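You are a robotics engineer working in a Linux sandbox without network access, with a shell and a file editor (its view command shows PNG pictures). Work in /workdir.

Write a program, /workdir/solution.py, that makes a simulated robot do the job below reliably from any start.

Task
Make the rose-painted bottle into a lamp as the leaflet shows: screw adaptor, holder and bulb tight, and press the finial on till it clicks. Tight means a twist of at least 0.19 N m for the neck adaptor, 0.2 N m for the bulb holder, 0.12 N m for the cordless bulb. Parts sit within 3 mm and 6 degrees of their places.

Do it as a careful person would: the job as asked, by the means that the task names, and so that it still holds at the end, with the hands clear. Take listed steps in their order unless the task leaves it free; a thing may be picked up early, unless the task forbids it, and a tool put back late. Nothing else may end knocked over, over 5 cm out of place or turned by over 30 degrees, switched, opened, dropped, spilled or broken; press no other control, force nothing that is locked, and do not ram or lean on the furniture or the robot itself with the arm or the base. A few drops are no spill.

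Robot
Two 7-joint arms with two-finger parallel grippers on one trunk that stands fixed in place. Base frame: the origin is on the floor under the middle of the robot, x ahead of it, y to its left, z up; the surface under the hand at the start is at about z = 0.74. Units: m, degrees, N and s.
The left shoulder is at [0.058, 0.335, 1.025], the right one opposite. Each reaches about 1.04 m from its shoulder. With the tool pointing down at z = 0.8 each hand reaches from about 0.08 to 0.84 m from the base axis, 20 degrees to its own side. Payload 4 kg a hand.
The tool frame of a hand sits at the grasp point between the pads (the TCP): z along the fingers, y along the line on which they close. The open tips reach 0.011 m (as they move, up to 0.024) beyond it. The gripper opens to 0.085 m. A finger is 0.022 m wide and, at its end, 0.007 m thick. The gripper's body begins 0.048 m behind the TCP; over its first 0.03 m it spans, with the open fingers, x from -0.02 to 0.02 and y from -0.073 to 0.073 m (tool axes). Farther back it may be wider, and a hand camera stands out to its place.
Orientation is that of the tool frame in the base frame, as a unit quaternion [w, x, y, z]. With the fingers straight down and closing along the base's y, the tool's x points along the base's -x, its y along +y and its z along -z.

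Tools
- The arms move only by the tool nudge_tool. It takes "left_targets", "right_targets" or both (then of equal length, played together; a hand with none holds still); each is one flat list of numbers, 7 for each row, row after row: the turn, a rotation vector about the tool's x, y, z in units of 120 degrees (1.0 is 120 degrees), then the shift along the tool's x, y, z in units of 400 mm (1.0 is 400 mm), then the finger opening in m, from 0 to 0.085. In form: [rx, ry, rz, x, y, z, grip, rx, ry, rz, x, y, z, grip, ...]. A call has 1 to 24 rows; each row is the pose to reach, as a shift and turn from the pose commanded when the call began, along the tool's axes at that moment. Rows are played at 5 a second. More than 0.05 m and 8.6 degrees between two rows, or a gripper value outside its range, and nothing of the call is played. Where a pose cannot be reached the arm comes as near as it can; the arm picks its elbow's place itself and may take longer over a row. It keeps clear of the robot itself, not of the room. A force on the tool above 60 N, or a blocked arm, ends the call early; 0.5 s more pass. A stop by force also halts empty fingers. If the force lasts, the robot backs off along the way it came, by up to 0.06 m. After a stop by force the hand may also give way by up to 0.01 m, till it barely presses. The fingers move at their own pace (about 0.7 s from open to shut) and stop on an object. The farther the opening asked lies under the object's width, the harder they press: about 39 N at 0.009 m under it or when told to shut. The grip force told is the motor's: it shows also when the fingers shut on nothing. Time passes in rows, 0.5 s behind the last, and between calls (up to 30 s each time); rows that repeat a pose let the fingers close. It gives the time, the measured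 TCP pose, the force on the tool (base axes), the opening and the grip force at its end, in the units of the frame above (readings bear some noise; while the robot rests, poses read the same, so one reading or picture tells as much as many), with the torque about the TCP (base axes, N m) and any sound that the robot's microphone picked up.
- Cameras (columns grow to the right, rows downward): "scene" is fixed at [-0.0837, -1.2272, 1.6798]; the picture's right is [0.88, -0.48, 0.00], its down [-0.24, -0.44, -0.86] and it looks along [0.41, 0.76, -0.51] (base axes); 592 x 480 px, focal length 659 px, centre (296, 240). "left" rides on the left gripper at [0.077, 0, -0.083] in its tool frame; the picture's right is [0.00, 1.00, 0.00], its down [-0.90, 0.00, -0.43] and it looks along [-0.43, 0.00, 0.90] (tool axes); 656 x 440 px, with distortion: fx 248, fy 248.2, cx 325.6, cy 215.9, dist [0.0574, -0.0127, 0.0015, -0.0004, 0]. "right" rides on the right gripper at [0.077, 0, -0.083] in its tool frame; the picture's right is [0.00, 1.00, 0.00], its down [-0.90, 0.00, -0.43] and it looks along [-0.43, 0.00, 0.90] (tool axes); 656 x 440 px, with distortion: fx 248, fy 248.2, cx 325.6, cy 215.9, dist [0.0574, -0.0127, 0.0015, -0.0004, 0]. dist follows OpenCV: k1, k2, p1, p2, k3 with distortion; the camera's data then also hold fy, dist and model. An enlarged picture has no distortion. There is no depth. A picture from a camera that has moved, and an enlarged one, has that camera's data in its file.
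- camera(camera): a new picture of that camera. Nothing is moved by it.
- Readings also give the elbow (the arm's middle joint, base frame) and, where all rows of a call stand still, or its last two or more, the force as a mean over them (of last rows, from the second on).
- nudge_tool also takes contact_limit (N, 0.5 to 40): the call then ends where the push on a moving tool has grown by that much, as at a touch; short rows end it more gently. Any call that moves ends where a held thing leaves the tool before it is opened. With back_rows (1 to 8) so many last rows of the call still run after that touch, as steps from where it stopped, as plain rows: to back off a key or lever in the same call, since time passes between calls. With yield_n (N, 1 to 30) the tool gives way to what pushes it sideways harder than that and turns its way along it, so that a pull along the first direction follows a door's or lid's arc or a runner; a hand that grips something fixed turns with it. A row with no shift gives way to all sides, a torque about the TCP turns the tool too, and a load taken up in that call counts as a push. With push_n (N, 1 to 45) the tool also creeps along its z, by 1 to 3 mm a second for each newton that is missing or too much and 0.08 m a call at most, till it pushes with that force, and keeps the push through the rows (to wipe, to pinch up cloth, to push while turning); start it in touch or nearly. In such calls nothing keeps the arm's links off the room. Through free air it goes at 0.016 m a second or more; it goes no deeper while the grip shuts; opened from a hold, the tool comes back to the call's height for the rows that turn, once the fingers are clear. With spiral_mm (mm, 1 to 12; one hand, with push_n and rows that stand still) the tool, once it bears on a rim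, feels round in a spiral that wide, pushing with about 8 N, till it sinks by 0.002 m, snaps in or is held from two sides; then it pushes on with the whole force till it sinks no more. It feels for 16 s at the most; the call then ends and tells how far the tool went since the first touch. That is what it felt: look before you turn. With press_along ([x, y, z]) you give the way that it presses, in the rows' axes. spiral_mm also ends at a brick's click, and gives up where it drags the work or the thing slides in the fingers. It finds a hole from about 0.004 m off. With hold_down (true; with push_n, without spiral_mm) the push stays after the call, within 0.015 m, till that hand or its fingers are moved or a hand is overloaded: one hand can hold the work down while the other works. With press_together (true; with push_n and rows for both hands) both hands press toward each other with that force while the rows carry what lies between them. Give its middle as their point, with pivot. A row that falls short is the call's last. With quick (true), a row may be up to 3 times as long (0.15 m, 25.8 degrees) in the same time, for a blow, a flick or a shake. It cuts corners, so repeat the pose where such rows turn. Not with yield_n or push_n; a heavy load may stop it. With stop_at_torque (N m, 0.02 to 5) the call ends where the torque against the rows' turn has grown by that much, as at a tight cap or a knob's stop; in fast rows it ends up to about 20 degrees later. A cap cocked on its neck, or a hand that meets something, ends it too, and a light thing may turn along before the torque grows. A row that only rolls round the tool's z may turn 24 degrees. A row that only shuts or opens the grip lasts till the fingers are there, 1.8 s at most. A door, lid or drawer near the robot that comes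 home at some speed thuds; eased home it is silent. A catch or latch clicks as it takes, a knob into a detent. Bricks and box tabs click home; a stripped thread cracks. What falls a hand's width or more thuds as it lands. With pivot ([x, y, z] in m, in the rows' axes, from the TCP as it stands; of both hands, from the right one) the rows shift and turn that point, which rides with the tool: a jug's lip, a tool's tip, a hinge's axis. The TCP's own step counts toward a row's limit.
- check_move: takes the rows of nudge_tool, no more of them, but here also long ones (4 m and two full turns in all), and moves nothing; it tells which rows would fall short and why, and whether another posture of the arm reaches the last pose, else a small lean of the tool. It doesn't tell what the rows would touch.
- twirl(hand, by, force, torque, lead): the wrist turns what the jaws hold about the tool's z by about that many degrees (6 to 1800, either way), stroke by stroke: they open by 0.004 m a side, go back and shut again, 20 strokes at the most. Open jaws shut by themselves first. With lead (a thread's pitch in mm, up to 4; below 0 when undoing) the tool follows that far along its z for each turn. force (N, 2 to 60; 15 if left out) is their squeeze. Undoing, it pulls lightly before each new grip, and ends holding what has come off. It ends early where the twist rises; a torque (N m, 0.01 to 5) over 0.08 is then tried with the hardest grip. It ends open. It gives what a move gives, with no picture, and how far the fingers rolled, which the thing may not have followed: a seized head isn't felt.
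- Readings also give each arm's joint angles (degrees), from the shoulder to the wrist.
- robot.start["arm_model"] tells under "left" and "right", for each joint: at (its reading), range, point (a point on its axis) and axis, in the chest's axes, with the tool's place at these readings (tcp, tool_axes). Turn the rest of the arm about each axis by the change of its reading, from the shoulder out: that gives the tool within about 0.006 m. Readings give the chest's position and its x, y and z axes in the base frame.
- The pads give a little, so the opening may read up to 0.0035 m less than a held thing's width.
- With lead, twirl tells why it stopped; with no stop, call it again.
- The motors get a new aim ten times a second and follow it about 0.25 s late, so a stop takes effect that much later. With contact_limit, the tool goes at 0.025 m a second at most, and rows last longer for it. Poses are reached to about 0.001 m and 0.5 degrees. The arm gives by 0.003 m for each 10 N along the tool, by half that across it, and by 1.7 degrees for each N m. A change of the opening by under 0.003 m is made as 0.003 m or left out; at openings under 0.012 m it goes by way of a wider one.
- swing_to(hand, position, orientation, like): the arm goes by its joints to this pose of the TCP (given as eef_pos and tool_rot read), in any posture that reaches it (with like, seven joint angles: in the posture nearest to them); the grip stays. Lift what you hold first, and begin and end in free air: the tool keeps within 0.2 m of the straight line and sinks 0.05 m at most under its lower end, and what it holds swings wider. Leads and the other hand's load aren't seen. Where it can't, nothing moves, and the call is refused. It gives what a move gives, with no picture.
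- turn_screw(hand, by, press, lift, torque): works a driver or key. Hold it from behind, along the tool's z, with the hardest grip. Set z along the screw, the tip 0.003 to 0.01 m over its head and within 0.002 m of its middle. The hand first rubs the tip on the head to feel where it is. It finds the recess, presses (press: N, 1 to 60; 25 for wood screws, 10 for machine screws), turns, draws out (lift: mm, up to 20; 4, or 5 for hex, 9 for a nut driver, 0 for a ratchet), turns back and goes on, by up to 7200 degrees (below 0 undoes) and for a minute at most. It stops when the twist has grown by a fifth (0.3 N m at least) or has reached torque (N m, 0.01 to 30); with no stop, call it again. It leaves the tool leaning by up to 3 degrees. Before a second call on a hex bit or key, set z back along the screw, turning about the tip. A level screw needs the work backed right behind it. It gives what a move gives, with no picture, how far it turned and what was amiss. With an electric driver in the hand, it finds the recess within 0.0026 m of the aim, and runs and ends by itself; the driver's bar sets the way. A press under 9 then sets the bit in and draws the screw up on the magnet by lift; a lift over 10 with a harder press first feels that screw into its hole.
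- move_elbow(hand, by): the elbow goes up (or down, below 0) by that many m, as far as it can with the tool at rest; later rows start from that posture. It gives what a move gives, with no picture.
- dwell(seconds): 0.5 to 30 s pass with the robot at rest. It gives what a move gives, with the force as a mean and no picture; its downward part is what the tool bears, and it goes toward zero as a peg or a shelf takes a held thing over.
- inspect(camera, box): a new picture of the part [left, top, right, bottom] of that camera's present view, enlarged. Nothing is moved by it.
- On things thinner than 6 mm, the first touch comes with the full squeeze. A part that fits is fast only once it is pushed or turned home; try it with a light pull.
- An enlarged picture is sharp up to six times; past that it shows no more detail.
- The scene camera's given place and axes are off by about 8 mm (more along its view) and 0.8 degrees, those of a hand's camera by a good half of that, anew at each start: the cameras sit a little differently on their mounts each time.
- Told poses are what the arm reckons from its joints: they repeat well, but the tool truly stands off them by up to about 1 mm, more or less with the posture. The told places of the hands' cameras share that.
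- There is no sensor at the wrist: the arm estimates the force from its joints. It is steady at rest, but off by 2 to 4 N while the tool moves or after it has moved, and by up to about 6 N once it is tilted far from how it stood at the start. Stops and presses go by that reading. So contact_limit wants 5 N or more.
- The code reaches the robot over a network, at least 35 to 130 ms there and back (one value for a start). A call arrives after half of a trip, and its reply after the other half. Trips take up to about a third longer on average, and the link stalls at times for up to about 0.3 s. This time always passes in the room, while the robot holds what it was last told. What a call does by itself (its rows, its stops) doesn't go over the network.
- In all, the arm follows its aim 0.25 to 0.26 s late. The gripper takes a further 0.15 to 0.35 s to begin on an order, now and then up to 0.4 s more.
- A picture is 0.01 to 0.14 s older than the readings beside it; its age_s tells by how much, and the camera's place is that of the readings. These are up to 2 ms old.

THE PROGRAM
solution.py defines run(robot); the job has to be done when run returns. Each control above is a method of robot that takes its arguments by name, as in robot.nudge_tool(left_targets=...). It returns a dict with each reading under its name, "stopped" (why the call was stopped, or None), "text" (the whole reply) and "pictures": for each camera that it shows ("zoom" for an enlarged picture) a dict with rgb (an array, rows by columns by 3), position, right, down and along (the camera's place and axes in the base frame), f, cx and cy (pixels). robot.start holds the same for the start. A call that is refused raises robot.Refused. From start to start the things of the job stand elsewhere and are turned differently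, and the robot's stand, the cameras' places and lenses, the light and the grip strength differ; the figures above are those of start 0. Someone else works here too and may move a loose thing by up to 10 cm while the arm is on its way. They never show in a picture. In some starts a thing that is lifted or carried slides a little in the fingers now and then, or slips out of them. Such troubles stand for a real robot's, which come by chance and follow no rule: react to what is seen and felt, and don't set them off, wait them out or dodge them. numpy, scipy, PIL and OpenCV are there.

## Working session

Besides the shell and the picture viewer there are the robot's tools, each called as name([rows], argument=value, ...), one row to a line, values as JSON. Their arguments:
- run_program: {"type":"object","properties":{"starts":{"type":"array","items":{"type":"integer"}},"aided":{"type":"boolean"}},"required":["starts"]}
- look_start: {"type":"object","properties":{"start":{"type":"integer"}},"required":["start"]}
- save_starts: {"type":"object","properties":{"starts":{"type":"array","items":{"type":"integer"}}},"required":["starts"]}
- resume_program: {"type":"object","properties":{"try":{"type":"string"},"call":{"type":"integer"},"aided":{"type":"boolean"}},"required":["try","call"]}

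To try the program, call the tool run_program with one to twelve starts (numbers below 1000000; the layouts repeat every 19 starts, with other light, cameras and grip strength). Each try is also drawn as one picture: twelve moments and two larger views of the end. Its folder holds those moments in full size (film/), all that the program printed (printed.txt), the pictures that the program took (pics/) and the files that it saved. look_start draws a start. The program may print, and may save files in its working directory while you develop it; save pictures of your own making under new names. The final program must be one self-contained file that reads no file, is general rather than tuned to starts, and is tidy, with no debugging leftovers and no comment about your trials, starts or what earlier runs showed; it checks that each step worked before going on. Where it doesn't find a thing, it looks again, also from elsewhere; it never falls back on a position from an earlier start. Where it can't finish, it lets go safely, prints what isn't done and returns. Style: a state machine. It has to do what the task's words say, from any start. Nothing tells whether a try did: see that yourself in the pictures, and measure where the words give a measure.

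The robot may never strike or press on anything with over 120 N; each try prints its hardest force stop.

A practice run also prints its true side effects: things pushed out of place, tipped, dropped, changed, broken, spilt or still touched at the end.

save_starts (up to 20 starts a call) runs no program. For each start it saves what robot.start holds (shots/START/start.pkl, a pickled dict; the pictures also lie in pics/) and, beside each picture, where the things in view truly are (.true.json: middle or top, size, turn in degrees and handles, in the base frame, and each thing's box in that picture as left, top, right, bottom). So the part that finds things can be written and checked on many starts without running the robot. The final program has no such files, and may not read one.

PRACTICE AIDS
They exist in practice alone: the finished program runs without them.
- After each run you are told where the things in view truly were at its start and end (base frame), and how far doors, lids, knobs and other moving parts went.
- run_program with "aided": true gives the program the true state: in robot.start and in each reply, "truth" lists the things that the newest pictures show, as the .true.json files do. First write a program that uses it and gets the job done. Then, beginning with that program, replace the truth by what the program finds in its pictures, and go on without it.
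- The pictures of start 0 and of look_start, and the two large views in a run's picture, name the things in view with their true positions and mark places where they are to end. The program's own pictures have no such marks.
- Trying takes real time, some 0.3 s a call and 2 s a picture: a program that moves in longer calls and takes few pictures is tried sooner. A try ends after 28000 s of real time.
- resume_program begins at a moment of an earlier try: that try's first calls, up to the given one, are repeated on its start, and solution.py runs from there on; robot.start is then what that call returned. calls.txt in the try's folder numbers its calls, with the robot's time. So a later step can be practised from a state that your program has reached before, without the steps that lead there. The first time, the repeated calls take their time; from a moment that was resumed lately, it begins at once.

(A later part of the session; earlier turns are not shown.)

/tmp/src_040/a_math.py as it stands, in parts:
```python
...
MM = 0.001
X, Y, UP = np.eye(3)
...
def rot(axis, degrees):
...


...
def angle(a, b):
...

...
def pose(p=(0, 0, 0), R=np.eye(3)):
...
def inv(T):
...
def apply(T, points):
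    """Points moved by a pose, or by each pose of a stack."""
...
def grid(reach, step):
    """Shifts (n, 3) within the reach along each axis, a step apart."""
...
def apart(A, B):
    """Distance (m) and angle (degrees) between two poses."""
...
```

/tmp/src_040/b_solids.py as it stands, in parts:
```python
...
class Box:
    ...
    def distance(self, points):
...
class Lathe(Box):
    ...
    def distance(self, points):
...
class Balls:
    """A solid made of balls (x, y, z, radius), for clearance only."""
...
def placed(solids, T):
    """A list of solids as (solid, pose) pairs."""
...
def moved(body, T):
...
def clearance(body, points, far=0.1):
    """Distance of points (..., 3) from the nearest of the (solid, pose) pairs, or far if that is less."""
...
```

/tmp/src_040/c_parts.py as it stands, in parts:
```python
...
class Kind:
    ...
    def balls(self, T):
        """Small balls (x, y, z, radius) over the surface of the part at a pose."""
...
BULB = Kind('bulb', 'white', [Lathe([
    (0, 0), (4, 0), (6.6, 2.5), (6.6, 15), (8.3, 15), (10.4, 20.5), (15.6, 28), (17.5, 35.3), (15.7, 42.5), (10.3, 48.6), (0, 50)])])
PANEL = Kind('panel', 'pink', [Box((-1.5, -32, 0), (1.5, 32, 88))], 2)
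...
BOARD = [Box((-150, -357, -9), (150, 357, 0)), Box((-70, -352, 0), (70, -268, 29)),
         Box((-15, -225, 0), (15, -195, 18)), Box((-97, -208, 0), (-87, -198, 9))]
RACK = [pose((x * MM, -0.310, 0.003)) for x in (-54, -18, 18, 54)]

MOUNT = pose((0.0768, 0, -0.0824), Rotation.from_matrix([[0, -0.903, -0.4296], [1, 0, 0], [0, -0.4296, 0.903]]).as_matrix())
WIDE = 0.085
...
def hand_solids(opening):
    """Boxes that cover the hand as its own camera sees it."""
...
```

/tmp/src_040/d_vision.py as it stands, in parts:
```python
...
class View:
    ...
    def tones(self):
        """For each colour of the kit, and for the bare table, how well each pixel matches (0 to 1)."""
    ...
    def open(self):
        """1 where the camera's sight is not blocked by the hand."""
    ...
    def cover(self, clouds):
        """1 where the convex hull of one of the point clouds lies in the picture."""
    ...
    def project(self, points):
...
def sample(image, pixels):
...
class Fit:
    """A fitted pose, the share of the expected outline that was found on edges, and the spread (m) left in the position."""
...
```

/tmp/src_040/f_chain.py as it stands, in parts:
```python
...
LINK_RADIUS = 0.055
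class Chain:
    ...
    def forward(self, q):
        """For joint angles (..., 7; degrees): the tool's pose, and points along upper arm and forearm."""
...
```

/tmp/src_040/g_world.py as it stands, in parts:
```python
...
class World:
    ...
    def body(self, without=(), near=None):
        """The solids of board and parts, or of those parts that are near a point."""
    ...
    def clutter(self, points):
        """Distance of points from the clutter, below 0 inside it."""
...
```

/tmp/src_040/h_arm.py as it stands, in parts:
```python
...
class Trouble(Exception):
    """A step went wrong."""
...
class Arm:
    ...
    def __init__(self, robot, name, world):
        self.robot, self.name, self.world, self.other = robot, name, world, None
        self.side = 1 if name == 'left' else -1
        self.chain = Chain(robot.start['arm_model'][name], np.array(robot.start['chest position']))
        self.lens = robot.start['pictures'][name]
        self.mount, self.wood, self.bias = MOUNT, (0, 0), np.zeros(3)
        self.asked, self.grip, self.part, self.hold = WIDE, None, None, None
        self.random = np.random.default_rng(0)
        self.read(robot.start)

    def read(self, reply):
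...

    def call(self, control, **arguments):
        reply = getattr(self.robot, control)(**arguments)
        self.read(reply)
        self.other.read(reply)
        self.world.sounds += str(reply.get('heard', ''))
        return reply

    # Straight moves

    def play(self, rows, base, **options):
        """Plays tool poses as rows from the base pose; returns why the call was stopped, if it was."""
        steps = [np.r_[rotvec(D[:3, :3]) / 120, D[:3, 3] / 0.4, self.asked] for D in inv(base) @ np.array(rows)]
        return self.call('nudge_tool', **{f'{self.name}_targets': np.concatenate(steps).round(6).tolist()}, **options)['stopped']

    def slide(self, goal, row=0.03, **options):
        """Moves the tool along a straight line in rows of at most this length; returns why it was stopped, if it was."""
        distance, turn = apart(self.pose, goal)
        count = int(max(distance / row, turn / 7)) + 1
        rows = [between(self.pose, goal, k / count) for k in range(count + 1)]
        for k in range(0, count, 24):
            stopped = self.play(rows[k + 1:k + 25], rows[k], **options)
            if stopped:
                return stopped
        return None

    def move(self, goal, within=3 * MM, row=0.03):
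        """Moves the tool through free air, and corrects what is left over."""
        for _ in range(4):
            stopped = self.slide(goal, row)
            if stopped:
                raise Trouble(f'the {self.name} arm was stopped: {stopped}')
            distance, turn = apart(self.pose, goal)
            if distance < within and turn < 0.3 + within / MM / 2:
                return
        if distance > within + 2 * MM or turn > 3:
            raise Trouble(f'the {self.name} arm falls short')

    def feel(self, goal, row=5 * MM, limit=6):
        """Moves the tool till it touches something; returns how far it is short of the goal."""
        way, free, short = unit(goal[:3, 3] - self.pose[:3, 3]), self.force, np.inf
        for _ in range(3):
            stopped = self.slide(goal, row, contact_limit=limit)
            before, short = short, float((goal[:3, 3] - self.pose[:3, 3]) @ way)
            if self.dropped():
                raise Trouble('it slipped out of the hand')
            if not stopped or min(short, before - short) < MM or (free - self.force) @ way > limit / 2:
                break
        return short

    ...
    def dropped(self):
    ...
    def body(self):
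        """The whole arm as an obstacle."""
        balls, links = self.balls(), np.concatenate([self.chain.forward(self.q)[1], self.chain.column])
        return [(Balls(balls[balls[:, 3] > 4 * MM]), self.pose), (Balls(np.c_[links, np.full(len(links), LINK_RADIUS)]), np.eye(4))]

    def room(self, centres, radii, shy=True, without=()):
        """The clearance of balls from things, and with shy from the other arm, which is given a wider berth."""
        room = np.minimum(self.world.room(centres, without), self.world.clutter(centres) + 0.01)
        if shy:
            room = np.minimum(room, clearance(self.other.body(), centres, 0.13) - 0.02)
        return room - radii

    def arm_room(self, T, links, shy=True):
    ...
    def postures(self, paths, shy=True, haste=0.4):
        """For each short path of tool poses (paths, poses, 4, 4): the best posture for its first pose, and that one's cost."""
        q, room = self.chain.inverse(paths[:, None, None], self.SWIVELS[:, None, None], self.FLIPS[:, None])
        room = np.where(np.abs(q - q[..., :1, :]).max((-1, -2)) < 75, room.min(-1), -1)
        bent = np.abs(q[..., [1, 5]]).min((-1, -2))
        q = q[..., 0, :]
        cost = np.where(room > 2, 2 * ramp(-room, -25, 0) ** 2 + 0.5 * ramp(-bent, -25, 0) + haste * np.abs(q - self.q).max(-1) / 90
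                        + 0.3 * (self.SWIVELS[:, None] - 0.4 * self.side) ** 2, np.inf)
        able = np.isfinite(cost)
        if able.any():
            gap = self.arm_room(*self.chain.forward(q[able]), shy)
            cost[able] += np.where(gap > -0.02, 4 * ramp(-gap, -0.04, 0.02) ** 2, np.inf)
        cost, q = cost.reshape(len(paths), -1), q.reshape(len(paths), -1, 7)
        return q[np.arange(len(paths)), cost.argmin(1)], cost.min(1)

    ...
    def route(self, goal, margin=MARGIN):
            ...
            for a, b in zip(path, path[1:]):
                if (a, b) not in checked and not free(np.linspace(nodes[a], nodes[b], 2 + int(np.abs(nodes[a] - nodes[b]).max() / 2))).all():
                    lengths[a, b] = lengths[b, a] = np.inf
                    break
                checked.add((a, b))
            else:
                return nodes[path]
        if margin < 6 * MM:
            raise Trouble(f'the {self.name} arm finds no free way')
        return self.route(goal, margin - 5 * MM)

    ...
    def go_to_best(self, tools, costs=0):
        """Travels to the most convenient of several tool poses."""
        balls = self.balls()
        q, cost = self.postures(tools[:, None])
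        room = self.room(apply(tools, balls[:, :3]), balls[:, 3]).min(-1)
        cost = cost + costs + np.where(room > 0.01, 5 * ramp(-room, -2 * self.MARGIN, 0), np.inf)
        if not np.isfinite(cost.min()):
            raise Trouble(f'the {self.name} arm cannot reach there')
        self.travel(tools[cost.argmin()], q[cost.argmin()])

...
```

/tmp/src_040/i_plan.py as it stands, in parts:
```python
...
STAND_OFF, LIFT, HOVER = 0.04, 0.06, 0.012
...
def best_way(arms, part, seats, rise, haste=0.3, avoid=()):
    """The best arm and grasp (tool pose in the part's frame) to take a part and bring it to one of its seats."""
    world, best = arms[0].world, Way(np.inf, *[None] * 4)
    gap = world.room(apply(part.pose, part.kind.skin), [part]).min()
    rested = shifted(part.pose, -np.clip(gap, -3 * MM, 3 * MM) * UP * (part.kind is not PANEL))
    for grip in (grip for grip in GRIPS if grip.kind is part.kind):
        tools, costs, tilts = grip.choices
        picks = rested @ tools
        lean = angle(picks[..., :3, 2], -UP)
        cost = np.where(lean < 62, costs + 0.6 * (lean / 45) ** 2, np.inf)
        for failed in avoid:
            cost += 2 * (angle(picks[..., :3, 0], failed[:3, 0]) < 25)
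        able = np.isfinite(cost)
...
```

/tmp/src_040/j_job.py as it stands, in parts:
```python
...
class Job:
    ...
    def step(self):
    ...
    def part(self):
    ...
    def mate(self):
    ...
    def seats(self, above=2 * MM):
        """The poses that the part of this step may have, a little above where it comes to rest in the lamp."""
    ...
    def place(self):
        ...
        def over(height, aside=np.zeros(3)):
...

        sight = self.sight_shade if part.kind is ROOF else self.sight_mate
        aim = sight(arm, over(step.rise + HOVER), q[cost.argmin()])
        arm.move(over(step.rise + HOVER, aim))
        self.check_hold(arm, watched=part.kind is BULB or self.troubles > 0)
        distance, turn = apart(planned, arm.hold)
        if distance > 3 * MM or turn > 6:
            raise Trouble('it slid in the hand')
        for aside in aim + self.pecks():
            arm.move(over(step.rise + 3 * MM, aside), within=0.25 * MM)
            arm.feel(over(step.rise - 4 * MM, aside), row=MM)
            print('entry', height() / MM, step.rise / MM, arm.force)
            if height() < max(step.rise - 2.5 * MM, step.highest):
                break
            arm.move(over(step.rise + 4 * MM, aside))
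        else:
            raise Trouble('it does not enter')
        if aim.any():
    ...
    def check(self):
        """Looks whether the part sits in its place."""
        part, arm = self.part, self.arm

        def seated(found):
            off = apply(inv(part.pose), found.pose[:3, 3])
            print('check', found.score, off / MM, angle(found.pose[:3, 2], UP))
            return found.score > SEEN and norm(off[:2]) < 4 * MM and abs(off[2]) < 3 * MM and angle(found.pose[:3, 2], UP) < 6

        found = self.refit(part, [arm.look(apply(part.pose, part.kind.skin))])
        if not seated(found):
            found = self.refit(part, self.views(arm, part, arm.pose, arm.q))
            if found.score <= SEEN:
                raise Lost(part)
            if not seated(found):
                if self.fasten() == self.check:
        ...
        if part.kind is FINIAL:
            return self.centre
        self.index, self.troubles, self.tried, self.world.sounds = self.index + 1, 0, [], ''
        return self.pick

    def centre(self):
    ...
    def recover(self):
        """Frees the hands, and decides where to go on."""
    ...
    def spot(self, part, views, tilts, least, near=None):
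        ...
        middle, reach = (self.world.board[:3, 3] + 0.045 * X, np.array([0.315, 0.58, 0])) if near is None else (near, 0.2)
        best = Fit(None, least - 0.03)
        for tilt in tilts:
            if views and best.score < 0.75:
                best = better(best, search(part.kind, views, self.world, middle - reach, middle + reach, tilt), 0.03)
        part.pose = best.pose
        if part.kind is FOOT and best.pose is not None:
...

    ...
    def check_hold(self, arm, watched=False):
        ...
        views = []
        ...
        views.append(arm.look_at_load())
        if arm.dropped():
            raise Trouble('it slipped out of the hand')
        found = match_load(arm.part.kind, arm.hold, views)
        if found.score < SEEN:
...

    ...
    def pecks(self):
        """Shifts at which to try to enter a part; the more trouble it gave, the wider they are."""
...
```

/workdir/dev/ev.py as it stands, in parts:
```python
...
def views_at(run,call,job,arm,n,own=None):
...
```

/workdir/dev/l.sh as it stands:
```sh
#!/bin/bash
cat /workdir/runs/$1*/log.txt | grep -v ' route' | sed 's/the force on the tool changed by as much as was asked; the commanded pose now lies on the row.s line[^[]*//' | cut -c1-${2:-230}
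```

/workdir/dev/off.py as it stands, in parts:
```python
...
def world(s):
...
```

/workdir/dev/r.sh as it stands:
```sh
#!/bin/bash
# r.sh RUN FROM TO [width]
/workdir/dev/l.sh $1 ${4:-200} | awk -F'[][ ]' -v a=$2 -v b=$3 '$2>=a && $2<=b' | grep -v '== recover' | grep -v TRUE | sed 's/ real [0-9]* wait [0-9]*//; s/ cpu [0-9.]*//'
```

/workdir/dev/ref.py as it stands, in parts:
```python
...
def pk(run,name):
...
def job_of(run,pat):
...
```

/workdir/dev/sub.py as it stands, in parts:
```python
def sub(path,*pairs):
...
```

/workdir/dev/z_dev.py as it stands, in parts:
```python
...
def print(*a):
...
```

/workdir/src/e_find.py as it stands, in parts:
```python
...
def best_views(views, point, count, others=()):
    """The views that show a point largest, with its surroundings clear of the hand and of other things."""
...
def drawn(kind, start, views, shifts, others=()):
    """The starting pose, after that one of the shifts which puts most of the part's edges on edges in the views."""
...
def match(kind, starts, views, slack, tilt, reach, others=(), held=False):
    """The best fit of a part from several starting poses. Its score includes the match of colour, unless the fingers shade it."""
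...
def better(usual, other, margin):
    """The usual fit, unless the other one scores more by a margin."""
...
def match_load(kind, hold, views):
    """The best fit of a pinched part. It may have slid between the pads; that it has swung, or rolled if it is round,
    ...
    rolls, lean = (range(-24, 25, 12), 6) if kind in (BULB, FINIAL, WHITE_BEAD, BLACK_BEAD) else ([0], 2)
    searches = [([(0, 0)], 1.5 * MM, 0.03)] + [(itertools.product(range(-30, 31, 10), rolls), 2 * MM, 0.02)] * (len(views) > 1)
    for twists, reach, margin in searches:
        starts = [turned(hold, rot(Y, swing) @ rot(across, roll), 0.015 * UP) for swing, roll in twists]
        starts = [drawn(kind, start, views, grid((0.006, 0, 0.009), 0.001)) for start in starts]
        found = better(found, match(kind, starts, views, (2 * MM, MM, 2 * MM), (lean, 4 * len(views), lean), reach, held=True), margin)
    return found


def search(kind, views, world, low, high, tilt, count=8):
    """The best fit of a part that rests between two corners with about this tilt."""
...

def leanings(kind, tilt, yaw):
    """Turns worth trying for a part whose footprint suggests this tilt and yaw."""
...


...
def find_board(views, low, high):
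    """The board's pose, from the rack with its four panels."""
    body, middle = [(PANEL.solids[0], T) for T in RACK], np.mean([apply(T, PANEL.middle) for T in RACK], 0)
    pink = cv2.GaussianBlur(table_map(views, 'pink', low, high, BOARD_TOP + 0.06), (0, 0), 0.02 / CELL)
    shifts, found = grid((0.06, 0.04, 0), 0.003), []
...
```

View /workdir/view/a.png

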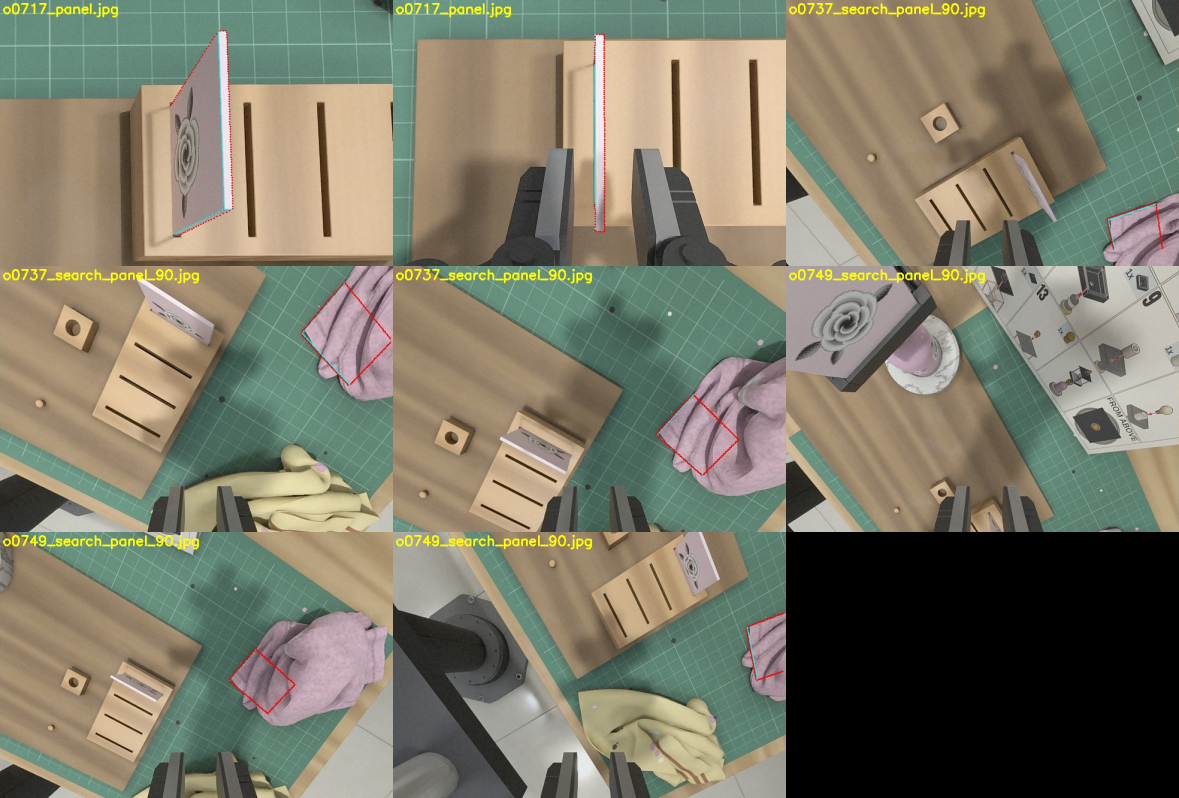

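```bash
cd /workdir; cat > /tmp/a.py <<'EOF'
exec(open('/workdir/dev/ev.py').read())
for f in sorted(glob.glob('runs/040_start15/s0*recover.snap')):
    job=job_of('040_start15',os.path.basename(f)); a=job.arms[0]; o=a.other
    T,links=a.chain.forward(a.q); b=a.balls(); c=apply(T,b[:,:3])
    col=[(Balls(np.c_[o.chain.column,np.full(5,LINK_RADIUS)]),np.eye(4))]
    h=clearance(o.body(),c,0.3)-b[:,3]; l=clearance(o.body(),links,0.3)-LINK_RADIUS
    hc=clearance(col,c,0.3)-b[:,3]; lc=clearance(col,links,0.3)-LINK_RADIUS
    print(os.path.basename(f),a.q.round(),'hand',h.min().round(3),h.argmin(),'links',l.min().round(3),l.argmin(),'column',hc.min().round(3),lc.min().round(3), links[l.argmin()].round(2))
print(o.q, o.chain.forward(o.q)[1].round(2), o.chain.column)
job=job_of('040_start15','s0256*pick*'); 
for a in job.arms:
    w=best_way([a],job.part,job.seats(),job.step.rise+HOVER); print(a.name,w.cost,w.q)
EOF
python /tmp/a.py; dev/r.sh 040_start47 38 115 200
```

```text
s0268_5_recover.snap [ 67.  72. -58.  45.  78.  83.  65.] hand 0.001 72 links -0.01 9 column 0.005 0.015 [0.14 0.34 1.12]
s0276_5_recover.snap [ 67.  72. -58.  46.  78.  82.  65.] hand 0.002 72 links -0.009 9 column 0.006 0.016 [0.14 0.33 1.12]
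s0283_5_recover.snap [ 77.  78. -55.  22.  75.  85.  77.] hand -0.015 72 links -0.027 9 column 0.005 0.011 [0.13 0.38 1.12]
s0289_5_recover.snap [ 59.  72. -65.  65.  83.  82.  52.] hand 0.002 65 links 0.008 9 column 0.002 0.008 [0.14 0.28 1.1 ]
s0294_5_recover.snap [ 59.  72. -65.  65.  83.  82.  52.] hand 0.002 65 links 0.008 9 column 0.002 0.008 [0.14 0.28 1.1 ]
s0299_5_recover.snap [ 59.  72. -65.  65.  83.  82.  52.] hand 0.002 65 links 0.008 9 column 0.002 0.008 [0.14 0.28 1.1 ]
s0304_5_recover.snap [ 59.  72. -65.  65.  83.  82.  52.] hand 0.002 65 links 0.008 9 column 0.002 0.008 [0.14 0.28 1.1 ]
s0312_5_recover.snap [ 62.  72. -64.  55.  83.  84.  59.] hand 0.007 71 links 0.002 9 column 0.007 0.018 [0.14 0.31 1.12]
[-100.2   25.5  -95.    92.4   25.5   90.    64.8] [[0.05 0.36 1.1 ]
 [0.04 0.4  1.18]
 [0.03 0.43 1.25]
 [0.02 0.47 1.33]
 [0.02 0.5  1.41]
 [0.08 0.5  1.41]
 [0.14 0.51 1.41]
 [0.21 0.51 1.41]
 [0.27 0.52 1.41]
 [0.33 0.52 1.41]] [[0.0601 0.3299 1.0251]
 [0.0601 0.3299 0.9626]
 [0.0601 0.3299 0.9001]
 [0.0601 0.3299 0.8376]
 [0.0601 0.3299 0.7751]]
right 1.667625388420022 [ 69.9304  75.3104 -63.1121  47.7012  83.4479  84.9493  58.0494]
left 2.6516558532855896 [-66.7811  49.8886 -56.4501 125.5882  31.261   55.662  157.4422]
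[38 65s]  fit bottle 2 score 0.92 208 moved [-0.45  0.18 -0.14] tilt 89.69 yaw 67.02 spread 0.4 true-fit [-0.32 -1.11 -0.57] tilt 90 yaw -89.0
[38 65s]  way bottle left cost 2.31 lean 15.0 tilt 90.0 q [ -5.  74. -21.  24.   5.  82.  -2.]
[42 72s] PRINT grasp 57.7 [1.  1.9 0.9]
[45 75s]  hold bottle 1 score 0.9 185 moved [0.41 0.07 0.52] turned [ 0.05 -1.97  0.03] o 57.7 middle [13.41  0.07  2.99]
[45 75s] == place 0 bottle
[52 91s]  fit foot 2 score 0.0 0 moved [0. 0. 0.] tilt 0.0 yaw 0.0 spread 1000.0 true-fit [ 0.23 -0.37  0.  ] tilt 0 yaw 77.0
[58 102s]  fit foot 1 score 0.9 122 moved [-0.51 -0.04  0.08] tilt 0.08 yaw 0.11 spread 0.75 true-fit [ 0.74 -0.33 -0.08] tilt 0 yaw 77.0
[61 104s]  hold bottle 1 score 0.83 186 moved [ 0.06 -0.17  0.35] turned [-0.01 -0.78  0.16] o 57.7 middle [13.47 -0.1   3.35]
[66 110s] PRINT entry 14.82 16.0 [3.1 3.4 3.7]
[68 112s] PRINT step 1: it does not enter
[68 112s] == place 0 bottle
[76 123s]  fit foot 2 score 0.0 0 moved [0. 0. 0.] tilt 0.0 yaw 0.0 spread 1000.0 true-fit [ 0.74 -0.33  0.  ] tilt 0 yaw 77.0
[81 133s]  fit foot 1 score 0.87 106 moved [-0.51  0.17 -0.13] tilt 0.08 yaw -1.11 spread 0.7 true-fit [ 1.25 -0.5   0.13] tilt 0 yaw 77.0
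[85 136s]  fit foot 1 score 0.86 111 moved [-0.29 -0.26  0.31] tilt 0.1 yaw -0.51 spread 0.69 true-fit [ 1.54 -0.24 -0.18] tilt 0 yaw 77.0
[87 137s]  hold bottle 2 score 0.74 165 moved [0.06 0.28 2.5 ] turned [-0.18  1.79 -0.32] o 57.7 middle [13.53  0.18  5.85]
[87 137s] PRINT step 1: it slid in the hand
[87 137s] == place 0 bottle
[95 150s]  fit foot 2 score 0.0 0 moved [0. 0. 0.] tilt 0.0 yaw 0.0 spread 1000.0 true-fit [ 1.25 -0.5   0.  ] tilt 0 yaw 77.0
[100 160s]  fit foot 1 score 0.86 113 moved [-0.14 -0.2  -0.04] tilt 0.11 yaw -0.61 spread 0.69 true-fit [ 1.39 -0.3   0.04] tilt 0 yaw 77.0
[104 163s]  fit foot 1 score 0.86 113 moved [-0.02 -0.04  0.06] tilt 0.11 yaw -0.74 spread 0.7 true-fit [ 1.41 -0.26 -0.02] tilt 0 yaw 77.0
[106 165s]  hold bottle 2 score 0.79 280 moved [-1.63  0.   -0.91] turned [-0.28  0.04  0.07] o 57.1 middle [11.9   0.18  4.94]
[111 171s] PRINT entry 11.25 16.0 [3.3 2.2 0.2]
[113 174s] nudge_tool left STOP stopped in row 7 (left hand): [] [0.6296, 0.0375, 0.8241] F [3.1, 0.9, 0.8] M [-0.07, 0.17, -0.18] o 0.06
[114 176s] nudge_tool left STOP stopped in row 4 (left hand): [] [0.6296, 0.0375, 0.8241] F [3.2, 1.5, 1.8] M [0.1, 0.13, -0.19] o 0.06
[114 176s] PRINT rest -0.06 0.0 [3.2 1.5 1.8]
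```

```bash
cd /workdir; grep -c "step 1:" runs/038_start9/log.txt runs/039_start28/log.txt; cat > /tmp/e.py <<'EOF'
exec(open('dev/sub.py').read())
sub('src/h_arm.py',
 ("self.asked, self.grip, self.part, self.hold = WIDE, None, None, None\n", "self.asked, self.grip, self.part, self.hold, self.failures = WIDE, None, None, None, 0\n"),
 ("""    # Straight moves
""","""    def failure(self, what):
        \"\"\"A trouble of this arm's own, which makes another posture or the other arm the likelier choice.\"\"\"
        self.failures += 1
        return Trouble(f'the {self.name} arm {what}')

    def heed(self, stopped=None):
        if self.dropped():
            raise Trouble('it slipped out of the hand')
        if stopped:
            raise self.failure(f'was stopped: {stopped}')

    # Straight moves
"""),
 ("""            stopped = self.slide(goal, row)
            if stopped:
                raise Trouble(f'the {self.name} arm was stopped: {stopped}')
""","""            self.heed(self.slide(goal, row))
"""),
 ("raise Trouble(f'the {self.name} arm falls short')","raise self.failure('falls short')"),
 ("""            if self.dropped():
                raise Trouble('it slipped out of the hand')
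            if not stopped or""","""            self.heed()
            if not stopped or"""),
 ("raise Trouble(f'the {self.name} arm finds no free way')","raise self.failure('finds no free way')"),
 ("""        if stopped:
            raise Trouble(f'the {self.name} arm was stopped: {stopped}')

    def go_to_best""","""        self.heed(stopped)

    def go_to_best"""),
 ("raise Trouble(f'the {self.name} arm cannot reach there')","raise self.failure('cannot reach there')"),
 ("""        \"\"\"The whole arm as an obstacle.\"\"\"
        balls, links = self.balls(), np.concatenate([self.chain.forward(self.q)[1], self.chain.column])
        return [(Balls(balls[balls[:, 3] > 4 * MM]), self.pose), (Balls(np.c_[links, np.full(len(links), LINK_RADIUS)]), np.eye(4))]
""","""        \"\"\"The arm as an obstacle: its fixed column, its links and its hand.\"\"\"
        balls, links = self.balls(), (self.chain.column, self.chain.forward(self.q)[1])
        links = [Balls(np.c_[points, np.full(len(points), LINK_RADIUS)]) for points in links]
        return placed(links, np.eye(4)) + [(Balls(balls[balls[:, 3] > 4 * MM]), self.pose)]
"""),
 ("""        \"\"\"The clearance of balls from things, and with shy from the other arm, which is given a wider berth.\"\"\"
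        room = np.minimum(self.world.room(centres, without), self.world.clutter(centres) + 0.01)
        if shy:
            room = np.minimum(room, clearance(self.other.body(), centres, 0.13) - 0.02)
        return room - radii
""","""        \"\"\"The clearance of balls from things and, with a wider berth, from the other arm: all of it if shy, else its column.\"\"\"
        room = np.minimum(self.world.room(centres, without), self.world.clutter(centres) + 0.01)
        return np.minimum(room, clearance(self.other.body()[:None if shy else 1], centres, 0.13) - 0.02) - radii
"""),
 ("""        cost, q = cost.reshape(len(paths), -1), q.reshape(len(paths), -1, 7)
""","""            cost[able] += self.failures * self.random.uniform(0.7, 2, len(paths))[able.nonzero()[0]]
        cost, q = cost.reshape(len(paths), -1), q.reshape(len(paths), -1, 7)
"""))
sub('src/j_job.py',
 ("""        if arm.dropped():
            raise Trouble('it slipped out of the hand')
        found = match_load""","""        arm.heed()
        found = match_load"""),
 ("""        self.index, self.troubles, self.tried, self.world.sounds = self.index + 1, 0, [], ''
""","""        self.index, self.troubles, self.tried, self.world.sounds = self.index + 1, 0, [], ''
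        arm.failures = arm.other.failures = 0
"""),
 ("""        best = Fit(None, least - 0.03)
        for tilt in tilts:
""","""        best = Fit(None, least - 0.03)
        if views and part.kind is PANEL:
            best = better(best, search_rack(views, self.world), 0.03)
        for tilt in tilts:
"""),
 ("""        for aside in aim + self.pecks():
""","""        if arm.feel(over(step.rise + 3 * MM, aim), row=3 * MM) > 2 * MM:
            raise Trouble('it touches too early')
        for aside in aim + self.pecks():
"""))
sub('src/e_find.py',
 ("""    searches = [([(0, 0)], 1.5 * MM, 0.03)] + [(itertools.product(range(-30, 31, 10), rolls), 2 * MM, 0.02)] * (len(views) > 1)
    for twists, reach, margin in searches:
""","""    searches = [([(0, 0)], 1.5 * MM)] + [(itertools.product(range(-30, 31, 10), rolls), 2 * MM)] * (len(views) > 1)
    for twists, reach in searches:
"""),
 ("""        found = better(found, match(kind, starts, views, (2 * MM, MM, 2 * MM), (lean, 4 * len(views), lean), reach, held=True), margin)
""","""        other = match(kind, starts, views, (2 * MM, MM, 2 * MM), (lean, 4 * len(views), lean), reach, held=True)
        found = better(found, other, max(0.03, 0.005 * angle(other.pose[:3, 2], hold[:3, 2])))
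"""),
 ("""def leanings(kind, tilt, yaw):""","""def search_rack(views, world):
    \"\"\"The best fit of a panel that has fallen back into a slot of the rack, or that leans or lies there.\"\"\"
    middle = apply(world.board, RACK_MIDDLE)
    known, near = world.body(near=middle), best_views(views, middle, 3)
    slots = [T for T in world.board @ RACK if clearance(known[len(BOARD):], apply(T, PANEL.middle)) > 4 * MM]
    best = max((match(PANEL, [T], near, 2 * MM, 3, 3 * MM, known) for T in slots if near), key=lambda f: f.score, default=Fit(None))
    if near and best.score < 0.7:
        face, shifts, starts = grid((0, 0.037, 0.049), 0.012), grid((0.12, 0.024, 0.036), 0.006), []
        inside = PANEL.solids[0].distance(face + PANEL.middle) < 0
        weights = inside / inside.sum() - ~inside / (~inside).sum()
        pinks = [view.tones['pink'] * (1 - view.cover([apply(T, solid.skin) for solid, T in known[len(BOARD):]])) for view in near]
        for tilt, yaw in itertools.product(range(-75, 91, 15), (-20, 0, 20)):
            R = world.board[:3, :3] @ rot(UP, yaw) @ rot(Y, tilt)
            shown = sum(sample(pink, view.project(middle + face @ R.T + shifts[:, None])) @ weights for view, pink in zip(near, pinks))
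            start = pose(middle + shifts[shown.argmax()] - R @ PANEL.middle, R)
            starts.append(drawn(PANEL, start, near, grid(0.008, 0.002), known))
        best = better(best, match(PANEL, starts, near, 0.01, 25, 4 * MM, known), 0.03)
    return best


def leanings(kind, tilt, yaw):"""),
 ("""    body, middle = [(PANEL.solids[0], T) for T in RACK], np.mean([apply(T, PANEL.middle) for T in RACK], 0)
""","""    body, middle = [(PANEL.solids[0], T) for T in RACK], RACK_MIDDLE
"""))
sub('src/c_parts.py',
 ("""RACK = [pose((x * MM, -0.310, 0.003)) for x in (-54, -18, 18, 54)]
""","""RACK = np.array([pose((x * MM, -0.310, 0.003)) for x in (-54, -18, 18, 54)])
RACK_MIDDLE = RACK[:, :3, 3].mean(0) + PANEL.middle
"""))
sub('src/i_plan.py',("UP * (part.kind is not PANEL))","UP * (gap > -0.015))"))
EOF
python /tmp/e.py; cat > /tmp/a.py <<'EOF'
exec(open('/workdir/dev/ev.py').read())
import time
job=job_of('040_start15','s0256*pick*'); 
for a in job.arms:
    w=best_way([a],job.part,job.seats(),job.step.rise+HOVER); print(a.name,w.cost,w.q)
job=job_of('040_start47','s0725*'); job.part.pose=None
V=views_at('040_start47',737,job,job.arms[0],3)
t=time.time(); f=search_rack(V,job.world); print(f.score,apply(f.pose,PANEL.middle),time.time()-t)
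d,V=pk('040_start47','h0509')
job=job_of('040_start47',sorted(os.path.basename(f) for f in glob.glob('runs/040_start47/s0509*'))[-1]); a=job.arm
V[0].own=hand_solids(a.opening)+moved(job.world.body(near=job.mate.middle),inv(a.pose))
f=match_load(BULB,d['start'],V); print(f.score,apart(f.pose,d['start']),d['start'])
EOF
python /tmp/a.py
```

```text
runs/038_start9/log.txt:0
runs/039_start28/log.txt:0
right 2.2512296013099675 [ 65.966   67.6512 -43.5957  47.8812  49.7124  69.8831  73.3831]
left 2.6516558532855896 [-66.7811  49.8886 -56.4501 125.5882  31.261   55.662  157.4422]
0.9553405899498967 [ 0.5878 -0.2658  0.7957] 0.22291159629821777
0.647022044769714 (np.float64(0.001490660628868297), np.float64(2.4130631104352323)) [[ 0.2584 -0.0075  0.966  -0.0332]
 [-0.0001 -1.     -0.0077  0.0002]
 [ 0.966   0.0019 -0.2584  0.0219]
 [ 0.      0.      0.      1.    ]]
```

```bash
cd /workdir; python dev/build.py snap='runs/040_start15/s0256_5_pick.snap' stop=7,pick
```

```text
runs/040_start15/s0256_5_pick.snap
2130 lines
```

resume_program(try="040_start15", call=256, aided=true)

```text
start 15: the program ran to its end; ended at 555 s after 99 calls; force stops 0; side effects: none; picture: runs/041_start15/film.png
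truly, at the start (base frame, m): lamp foot middle [0.267, 0.068, 0.763], turned -61.0 degrees; lamp bottle middle [0.508, 0.192, 0.824], turned 137.0 degrees; brass dish middle [0.251, -0.097, 0.753], turned 28.0 degrees; wooden bead middle [0.277, 0.425, 0.755], turned 7.0 degrees; wooden bead middle [0.294, -0.254, 0.755], turned -31.0 degrees; wooden bead middle [0.229, 0.371, 0.752], turned -71.0 degrees; shade base middle [0.394, 0.256, 0.758], turned 26.0 degrees; shade panel middle [0.331, -0.215, 0.796], turned -90.0 degrees; shade panel middle [0.367, -0.215, 0.796], turned -90.0 degrees; shade panel middle [0.403, -0.215, 0.796], turned -90.0 degrees; shade panel middle [0.439, -0.215, 0.796], turned -90.0 degrees; shade roof middle [0.361, 0.404, 0.769], turned 10.0 degrees; neck adaptor middle [0.508, -0.022, 0.762], turned 59.0 degrees; bulb holder middle [0.508, 0.038, 0.766], turned 83.0 degrees; cordless bulb middle [0.44, -0.023, 0.762], turned -22.0 degrees; finial middle [0.402, 0.163, 0.759], turned -180.0 degrees
truly, at the end (base frame, m): lamp foot middle [0.267, 0.068, 0.763], turned -61.0 degrees; lamp bottle middle [0.266, 0.068, 0.836], turned 72.0 degrees; brass dish middle [0.266, 0.068, 0.92], turned 76.0 degrees; wooden bead middle [0.266, 0.068, 0.956], turned -39.0 degrees; shade base middle [0.266, 0.068, 0.972], turned 30.0 degrees; shade panel middle [0.331, -0.215, 0.796], turned -90.0 degrees; shade panel middle [0.367, -0.215, 0.796], turned -90.0 degrees; shade panel middle [0.403, -0.215, 0.796], turned -90.0 degrees; shade panel middle [0.439, -0.215, 0.796], turned -90.0 degrees; shade roof middle [0.361, 0.404, 0.769], turned 10.0 degrees; neck adaptor middle [0.266, 0.068, 0.938], turned 67.0 degrees; bulb holder middle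 [0.508, 0.038, 0.766], turned 83.0 degrees; cordless bulb middle [0.44, -0.023, 0.762], turned -22.0 degrees; finial middle [0.402, 0.163, 0.759], turned -180.0 degrees; lamp board middle [0.385, 0.095, 0.759], turned -90.0 degrees; tea towel middle [0.316, -0.431, 0.759], its own corners [[0.317, -0.381, 0.741], [0.395, -0.527, 0.742], [0.36, -0.51, 0.772], [0.211, -0.324, 0.741]], 24% lying open
[269 442s] step 6: the right arm falls short
[355 555s] END index 7 real 158 wait 152 pics 16
```

```bash
cd /workdir; dev/l.sh 041_start15 230
```

```text
[257 420s] == pick 5 black bead real 1 wait 1
[257 420s]  way black bead right cost 2.25 lean 10.26 tilt 45.0 q [ 66.  68. -44.  48.  50.  70.  73.] cpu 0.43
[266 440s] nudge_tool right   ["right hand out of reach, approached as far as the arm can: row 3 (row 3: the arm would meet the robot's body; short by 0.01 m and 0.0 degrees)"] [0.2244, 0.3665, 0.8108] F [-0.5, 0.7, -0.2] M [-0.07
[267 441s] nudge_tool right   ["right hand out of reach, approached as far as the arm can: row 1 (row 1: the arm would meet the robot's body; short by 0.01 m and 0.0 degrees)"] [0.2239, 0.3662, 0.8103] F [0.1, 1.0, -0.3] M [-0.18,
[268 442s] nudge_tool right   ["right hand out of reach, approached as far as the arm can: row 1 (row 1: the arm would meet the robot's body; short by 0.009 m and 0.0 degrees)"] [0.2239, 0.3661, 0.8103] F [0.1, 1.0, -0.3] M [-0.18
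[269 442s] nudge_tool right   ["right hand out of reach, approached as far as the arm can: row 1 (row 1: the arm would meet the robot's body; short by 0.009 m and 0.0 degrees)"] [0.2239, 0.3662, 0.8104] F [0.1, 0.9, -0.3] M [-0.17
[269 442s] PRINT step 6: the right arm falls short
[269 442s] == recover 5 black bead real 19 wait 18
[269 442s] == pick 5 black bead real 19 wait 18
[269 442s]  way black bead left cost 2.77 lean 28.99 tilt 75.0 q [-67.  50. -56. 126.  31.  56. 157.] cpu 0.4
[279 462s]  fit black bead 2 score 0.46 297 moved [0.27 0.2  0.74] tilt 42.35 yaw -10.67 spread 0.43 true-fit [-0.44  0.65 -0.52] tilt 43 yaw -73.0
[279 462s]  way black bead left cost 3.08 lean 21.09 tilt 60.0 q [-67.  46. -61. 132.  38.  50. 146.] cpu 0.16
[284 469s] PRINT grasp 26.7 [1.  1.6 1.4]
[287 472s]  hold black bead 1 score 0.81 132 moved [ 0.38 -0.03  2.95] turned [ 0.06  3.67 -1.51] o 26.7 middle [-3.62 -0.03 24.24]
[287 472s] == place 5 black bead real 46 wait 44
[294 479s]  fit neck adaptor 2 score 0.89 146 moved [ 0.68  0.18 -0.83] tilt 0.15 yaw -60.34 spread 0.41 true-fit [-0.53  0.41  0.83] tilt 0 yaw 67.0
[299 490s]  fit neck adaptor 1 score 0.9 66 moved [ 0.06 -0.39 -0.39] tilt 0.02 yaw -59.49 spread 1.04 true-fit [-0.59  0.79  1.22] tilt 0 yaw 67.0
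[301 491s]  hold black bead 2 score 0.81 218 moved [ 1.01  0.   -1.21] turned [ 0.25 -0.14  0.3 ] o 26.7 middle [-2.61 -0.03 23.03]
[307 499s] PRINT entry 24.63 28.5 [2.5 0.1 0.7]
[309 502s] nudge_tool left STOP stopped in row 7 (left hand): [] [0.2814, 0.0765, 0.9711] F [2.2, -0.1, 2.9] M [-0.11, 0.0, -0.16] o 0.03
[310 504s] nudge_tool left STOP stopped in row 4 (left hand): [] [0.2814, 0.0765, 0.971] F [2.6, -0.1, 2.0] M [-0.1, 0.06, -0.17] o 0.03
[310 504s] PRINT rest 0.81 0.0 [ 2.6 -0.1  2. ]
[312 506s] == check 5 black bead real 96 wait 92
[314 507s]  fit black bead 1 score 0.49 137 moved [ 0.27 -0.03  0.27] tilt 0.04 yaw -165.2 spread 0.7 true-fit [-0.79  0.44  0.73] tilt 0 yaw -39.0
[314 507s] PRINT check 0.49 [-0.25  0.1   0.27] 0.04
[314 507s] == pick 6 shade base real 97 wait 93
[314 507s]  way shade base left cost 0.18 lean 0.33 tilt 0.0 q [ -9.  34. -36. 119.  33.  37. 105.] cpu 0.49
[323 519s]  fit shade base 2 score 0.81 142 moved [ 0.64  0.24 -0.33] tilt 0.0 yaw 25.89 spread 0.24 true-fit [-0.32  0.41  0.15] tilt 0 yaw 26.0
[323 519s]  way shade base left cost 0.08 lean 0.0 tilt 0.0 q [ -9.  34. -36. 119.  33.  37. 105.] cpu 0.25
[328 526s] PRINT grasp 9.6 [-0.3 -0.1  0.5]
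[331 528s]  hold shade base 1 score 0.82 48 moved [ 0.21 -0.11  0.06] turned [-0.01  0.16  0.1 ] o 9.6 middle [ 0.21 36.14 21.21]
[331 528s] == place 6 shade base real 119 wait 114
[339 538s]  fit neck adaptor 2 score 0.88 135 moved [-0.66 -0.14  0.  ] tilt 0.08 yaw -60.03 spread 0.45 true-fit [ 0.14  0.54 -0.  ] tilt 0 yaw 67.0
[342 541s]  hold shade base 1 score 0.83 48 moved [-0.04  0.09  0.25] turned [ 0.04  0.05 -0.01] o 9.6 middle [ 0.17 36.23 21.46]
[348 547s] PRINT entry 12.08 15.5 [-1.5 -1.1  0.4]
[350 550s] nudge_tool left STOP stopped in row 8 (left hand): [] [0.2847, 0.0363, 0.9931] F [-1.6, 0.1, 2.0] M [0.09, -0.16, 0.26] o 0.01
[351 552s] nudge_tool left STOP stopped in row 5 (left hand): [] [0.2846, 0.0365, 0.9929] F [-2.0, 0.1, 1.9] M [-0.14, -0.28, 0.26] o 0.01
[351 552s] PRINT rest 0.33 0.0 [-2.   0.1  1.9]
[353 554s] == check 6 shade base real 157 wait 151
[355 555s]  fit shade base 1 score 0.8 64 moved [0.42 0.38 0.16] tilt 0.06 yaw 30.0 spread 0.35 true-fit [-0.29  0.16  0.49] tilt 0 yaw 30.0
[355 555s] PRINT check 0.8 [0.55 0.12 0.16] 0.06
[355 555s] TRUE lamp foot [0.267, 0.068, 0.763] -61.0 0
[355 555s] TRUE lamp bottle [0.266, 0.068, 0.836] 72.0 0
[355 555s] TRUE brass dish [0.266, 0.068, 0.92] 76.0 0
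[355 555s] TRUE wooden bead [0.266, 0.068, 0.931] 25.0 0
[355 555s] TRUE wooden bead [0.265, 0.069, 0.944] -69.0 0
[355 555s] TRUE wooden bead [0.266, 0.068, 0.956] -39.0 0
[355 555s] TRUE shade base [0.266, 0.068, 0.972] 30.0 0
[355 555s] TRUE shade panel [0.331, -0.215, 0.796] -90.0 0
[355 555s] TRUE shade panel [0.367, -0.215, 0.796] -90.0 0
[355 555s] TRUE shade panel [0.403, -0.215, 0.796] -90.0 0
[355 555s] TRUE shade panel [0.439, -0.215, 0.796] -90.0 0
[355 555s] TRUE shade roof [0.361, 0.404, 0.769] 10.0 0
[355 555s] TRUE neck adaptor [0.266, 0.068, 0.938] 67.0 0
[355 555s] TRUE bulb holder [0.508, 0.038, 0.766] 83.0 0
[355 555s] TRUE cordless bulb [0.44, -0.023, 0.762] -22.0 72
[355 555s] TRUE finial [0.402, 0.163, 0.759] -180.0 90
[355 555s] PRINT END index 7 real 158 wait 152 pics 16
```

```bash
cd /workdir; cat runs/03[4-9]*/log.txt runs/04*/log.txt | grep -E "\]  fit " | python -c "
import sys,re,collections
S=collections.defaultdict(list)
for l in sys.stdin:
    m=re.search(r'fit ([a-z ]+) (\d) score (\S+) (\d+).*true-fit \[(.*?)\]',l)
    if m:
        e=sum(float(x)**2 for x in m[5].split())**.5; S[m[1]].append((float(m[3]),round(e,1),int(m[2])))
for k,v in S.items(): print(k,len(v),sorted(v)[:9])
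"; python dev/build.py snap='runs/040_start47/s0725_12_find.snap'
```

```text
bottle 148 [(0.55, 2.8, 2), (0.58, 1.6, 1), (0.59, 2.0, 2), (0.62, 2.1, 2), (0.67, 1.3, 2), (0.67, 1.4, 2), (0.68, 1.0, 1), (0.7, 0.9, 2), (0.7, 1.6, 2)]
foot 45 [(0.0, 0.4, 2), (0.0, 0.4, 2), (0.0, 0.5, 2), (0.0, 0.5, 2), (0.0, 0.7, 2), (0.0, 0.8, 2), (0.0, 0.9, 2), (0.0, 0.9, 2), (0.0, 0.9, 2)]
neck adaptor 239 [(0.66, 1.5, 2), (0.68, 0.9, 2), (0.68, 1.1, 2), (0.68, 2.5, 2), (0.69, 0.6, 2), (0.69, 0.9, 2), (0.69, 1.5, 2), (0.7, 0.6, 2), (0.7, 2.1, 2)]
dish 52 [(0.0, 71.4, 2), (0.33, 36.9, 2), (0.7, 2.2, 1), (0.72, 0.8, 1), (0.73, 0.4, 1), (0.74, 1.0, 1), (0.74, 1.4, 1), (0.75, 1.5, 1), (0.76, 1.3, 1)]
black bead 106 [(0.0, 47.7, 2), (0.0, 58.4, 2), (0.19, 57.3, 2), (0.46, 0.9, 2), (0.49, 1.2, 1), (0.61, 1.0, 1), (0.61, 1.8, 2), (0.61, 1.8, 2), (0.63, 0.9, 2)]
white bead 48 [(0.75, 0.9, 2), (0.77, 1.6, 2), (0.82, 1.5, 2), (0.83, 1.2, 2), (0.83, 2.1, 2), (0.84, 1.2, 2), (0.84, 1.3, 2), (0.84, 1.3, 2), (0.84, 3.3, 2)]
shade base 198 [(0.0, 75.8, 2), (0.4, 5.0, 2), (0.44, 0.7, 2), (0.49, 2.3, 2), (0.55, 1.4, 1), (0.57, 1.3, 1), (0.6, 2.0, 2), (0.61, 0.8, 2), (0.62, 1.0, 2)]
bulb holder 142 [(0.34, 1.5, 1), (0.37, 1.4, 1), (0.43, 0.8, 1), (0.46, 0.4, 1), (0.46, 0.5, 1), (0.49, 1.1, 1), (0.5, 1.1, 1), (0.52, 1.3, 2), (0.53, 1.8, 1)]
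bulb 86 [(0.05, 1022.1, 2), (0.07, 1022.1, 2), (0.11, 13.8, 2), (0.41, 1.6, 2), (0.46, 0.4, 2), (0.47, 1.7, 2), (0.48, 0.9, 2), (0.48, 1.2, 2), (0.48, 1.3, 2)]
panel 256 [(0.29, 19.9, 2), (0.46, 19.4, 2), (0.48, 2.2, 2), (0.52, 21.6, 2), (0.54, 5.7, 2), (0.58, 1.3, 2), (0.59, 1.1, 2), (0.6, 0.9, 2), (0.61, 0.6, 2)]
roof 85 [(0.28, 73.8, 2), (0.63, 1.4, 2), (0.66, 0.9, 1), (0.72, 1.6, 2), (0.73, 2.1, 2), (0.75, 1.8, 2), (0.77, 1.5, 2), (0.78, 2.3, 2), (0.79, 2.7, 2)]
finial 59 [(0.0, 1.8, 1), (0.0, 2.2, 1), (0.3, 13.0, 1), (0.6, 1.6, 1), (0.64, 2.7, 2), (0.68, 2.9, 2), (0.7, 2.6, 2), (0.73, 1.0, 1), (0.73, 1.0, 2)]
runs/040_start47/s0725_12_find.snap
2128 lines
```

resume_program(try="040_start47", call=725, aided=true)

```text
start 47: the program ran to its end; ended at 1719 s after 233 calls; force stops 0; side effects: none; picture: runs/042_start47/film.png
truly, at the start (base frame, m): lamp foot middle [0.63, 0.034, 0.763], turned 77.0 degrees; lamp bottle middle [0.79, 0.258, 0.769], turned -89.0 degrees; brass dish middle [0.65, -0.223, 0.753], turned 68.0 degrees; wooden bead middle [0.593, 0.133, 0.755], turned -40.0 degrees; wooden bead middle [0.391, -0.243, 0.755], turned 140.0 degrees; wooden bead middle [0.412, 0.063, 0.755], turned -40.0 degrees; shade base middle [0.432, 0.384, 0.758], turned -83.0 degrees; shade panel middle [0.481, -0.265, 0.796], turned -90.0 degrees; shade panel middle [0.517, -0.265, 0.796], turned -90.0 degrees; shade panel middle [0.553, -0.265, 0.796], turned -90.0 degrees; shade panel middle [0.589, -0.265, 0.796], turned -90.0 degrees; shade roof middle [0.565, 0.35, 0.769], turned -90.0 degrees; neck adaptor middle [0.436, -0.066, 0.762], turned 73.0 degrees; bulb holder middle [0.459, -0.19, 0.766], turned -95.0 degrees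; cordless bulb middle [0.502, -0.105, 0.762], turned 112.0 degrees; finial middle [0.444, 0.203, 0.759], turned 33.0 degrees
truly, at the end (base frame, m): lamp foot middle [0.629, 0.035, 0.763], turned 77.0 degrees; lamp bottle middle [0.63, 0.035, 0.836], turned -170.0 degrees; brass dish middle [0.63, 0.035, 0.92], turned 94.0 degrees; wooden bead middle [0.63, 0.036, 0.957], turned -56.0 degrees; wooden bead middle [0.63, 0.035, 0.931], turned 83.0 degrees; shade base middle [0.63, 0.035, 0.972], turned 11.0 degrees; shade panel middle [0.624, 0.071, 1.011], turned -169.0 degrees; shade panel middle [0.595, 0.028, 1.011], turned -79.0 degrees; shade panel middle [0.637, -0.001, 1.011], turned -169.0 degrees; shade panel middle [0.668, 0.041, 1.011], turned -79.0 degrees; shade roof middle [0.632, 0.035, 1.069], turned -170.0 degrees; neck adaptor middle [0.63, 0.035, 0.938], turned 179.0 degrees; bulb holder middle [0.63, 0.035, 0.984], turned -103.0 degrees; cordless bulb middle [0.63, 0.035, 1.014], turned 168.0 degrees; finial middle [0.632, 0.035, 1.094], turned 122.0 degrees; tea towel middle [0.466, -0.481, 0.759], its own corners [[0.467, -0.431, 0.741], [0.545, -0.577, 0.742], [0.51, -0.56, 0.772], [0.361, -0.374, 0.741]], 24% lying open
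[803 1508s] step 14: it slipped out of the hand
[958 1719s] END index 14 real 424 wait 410 pics 43
```

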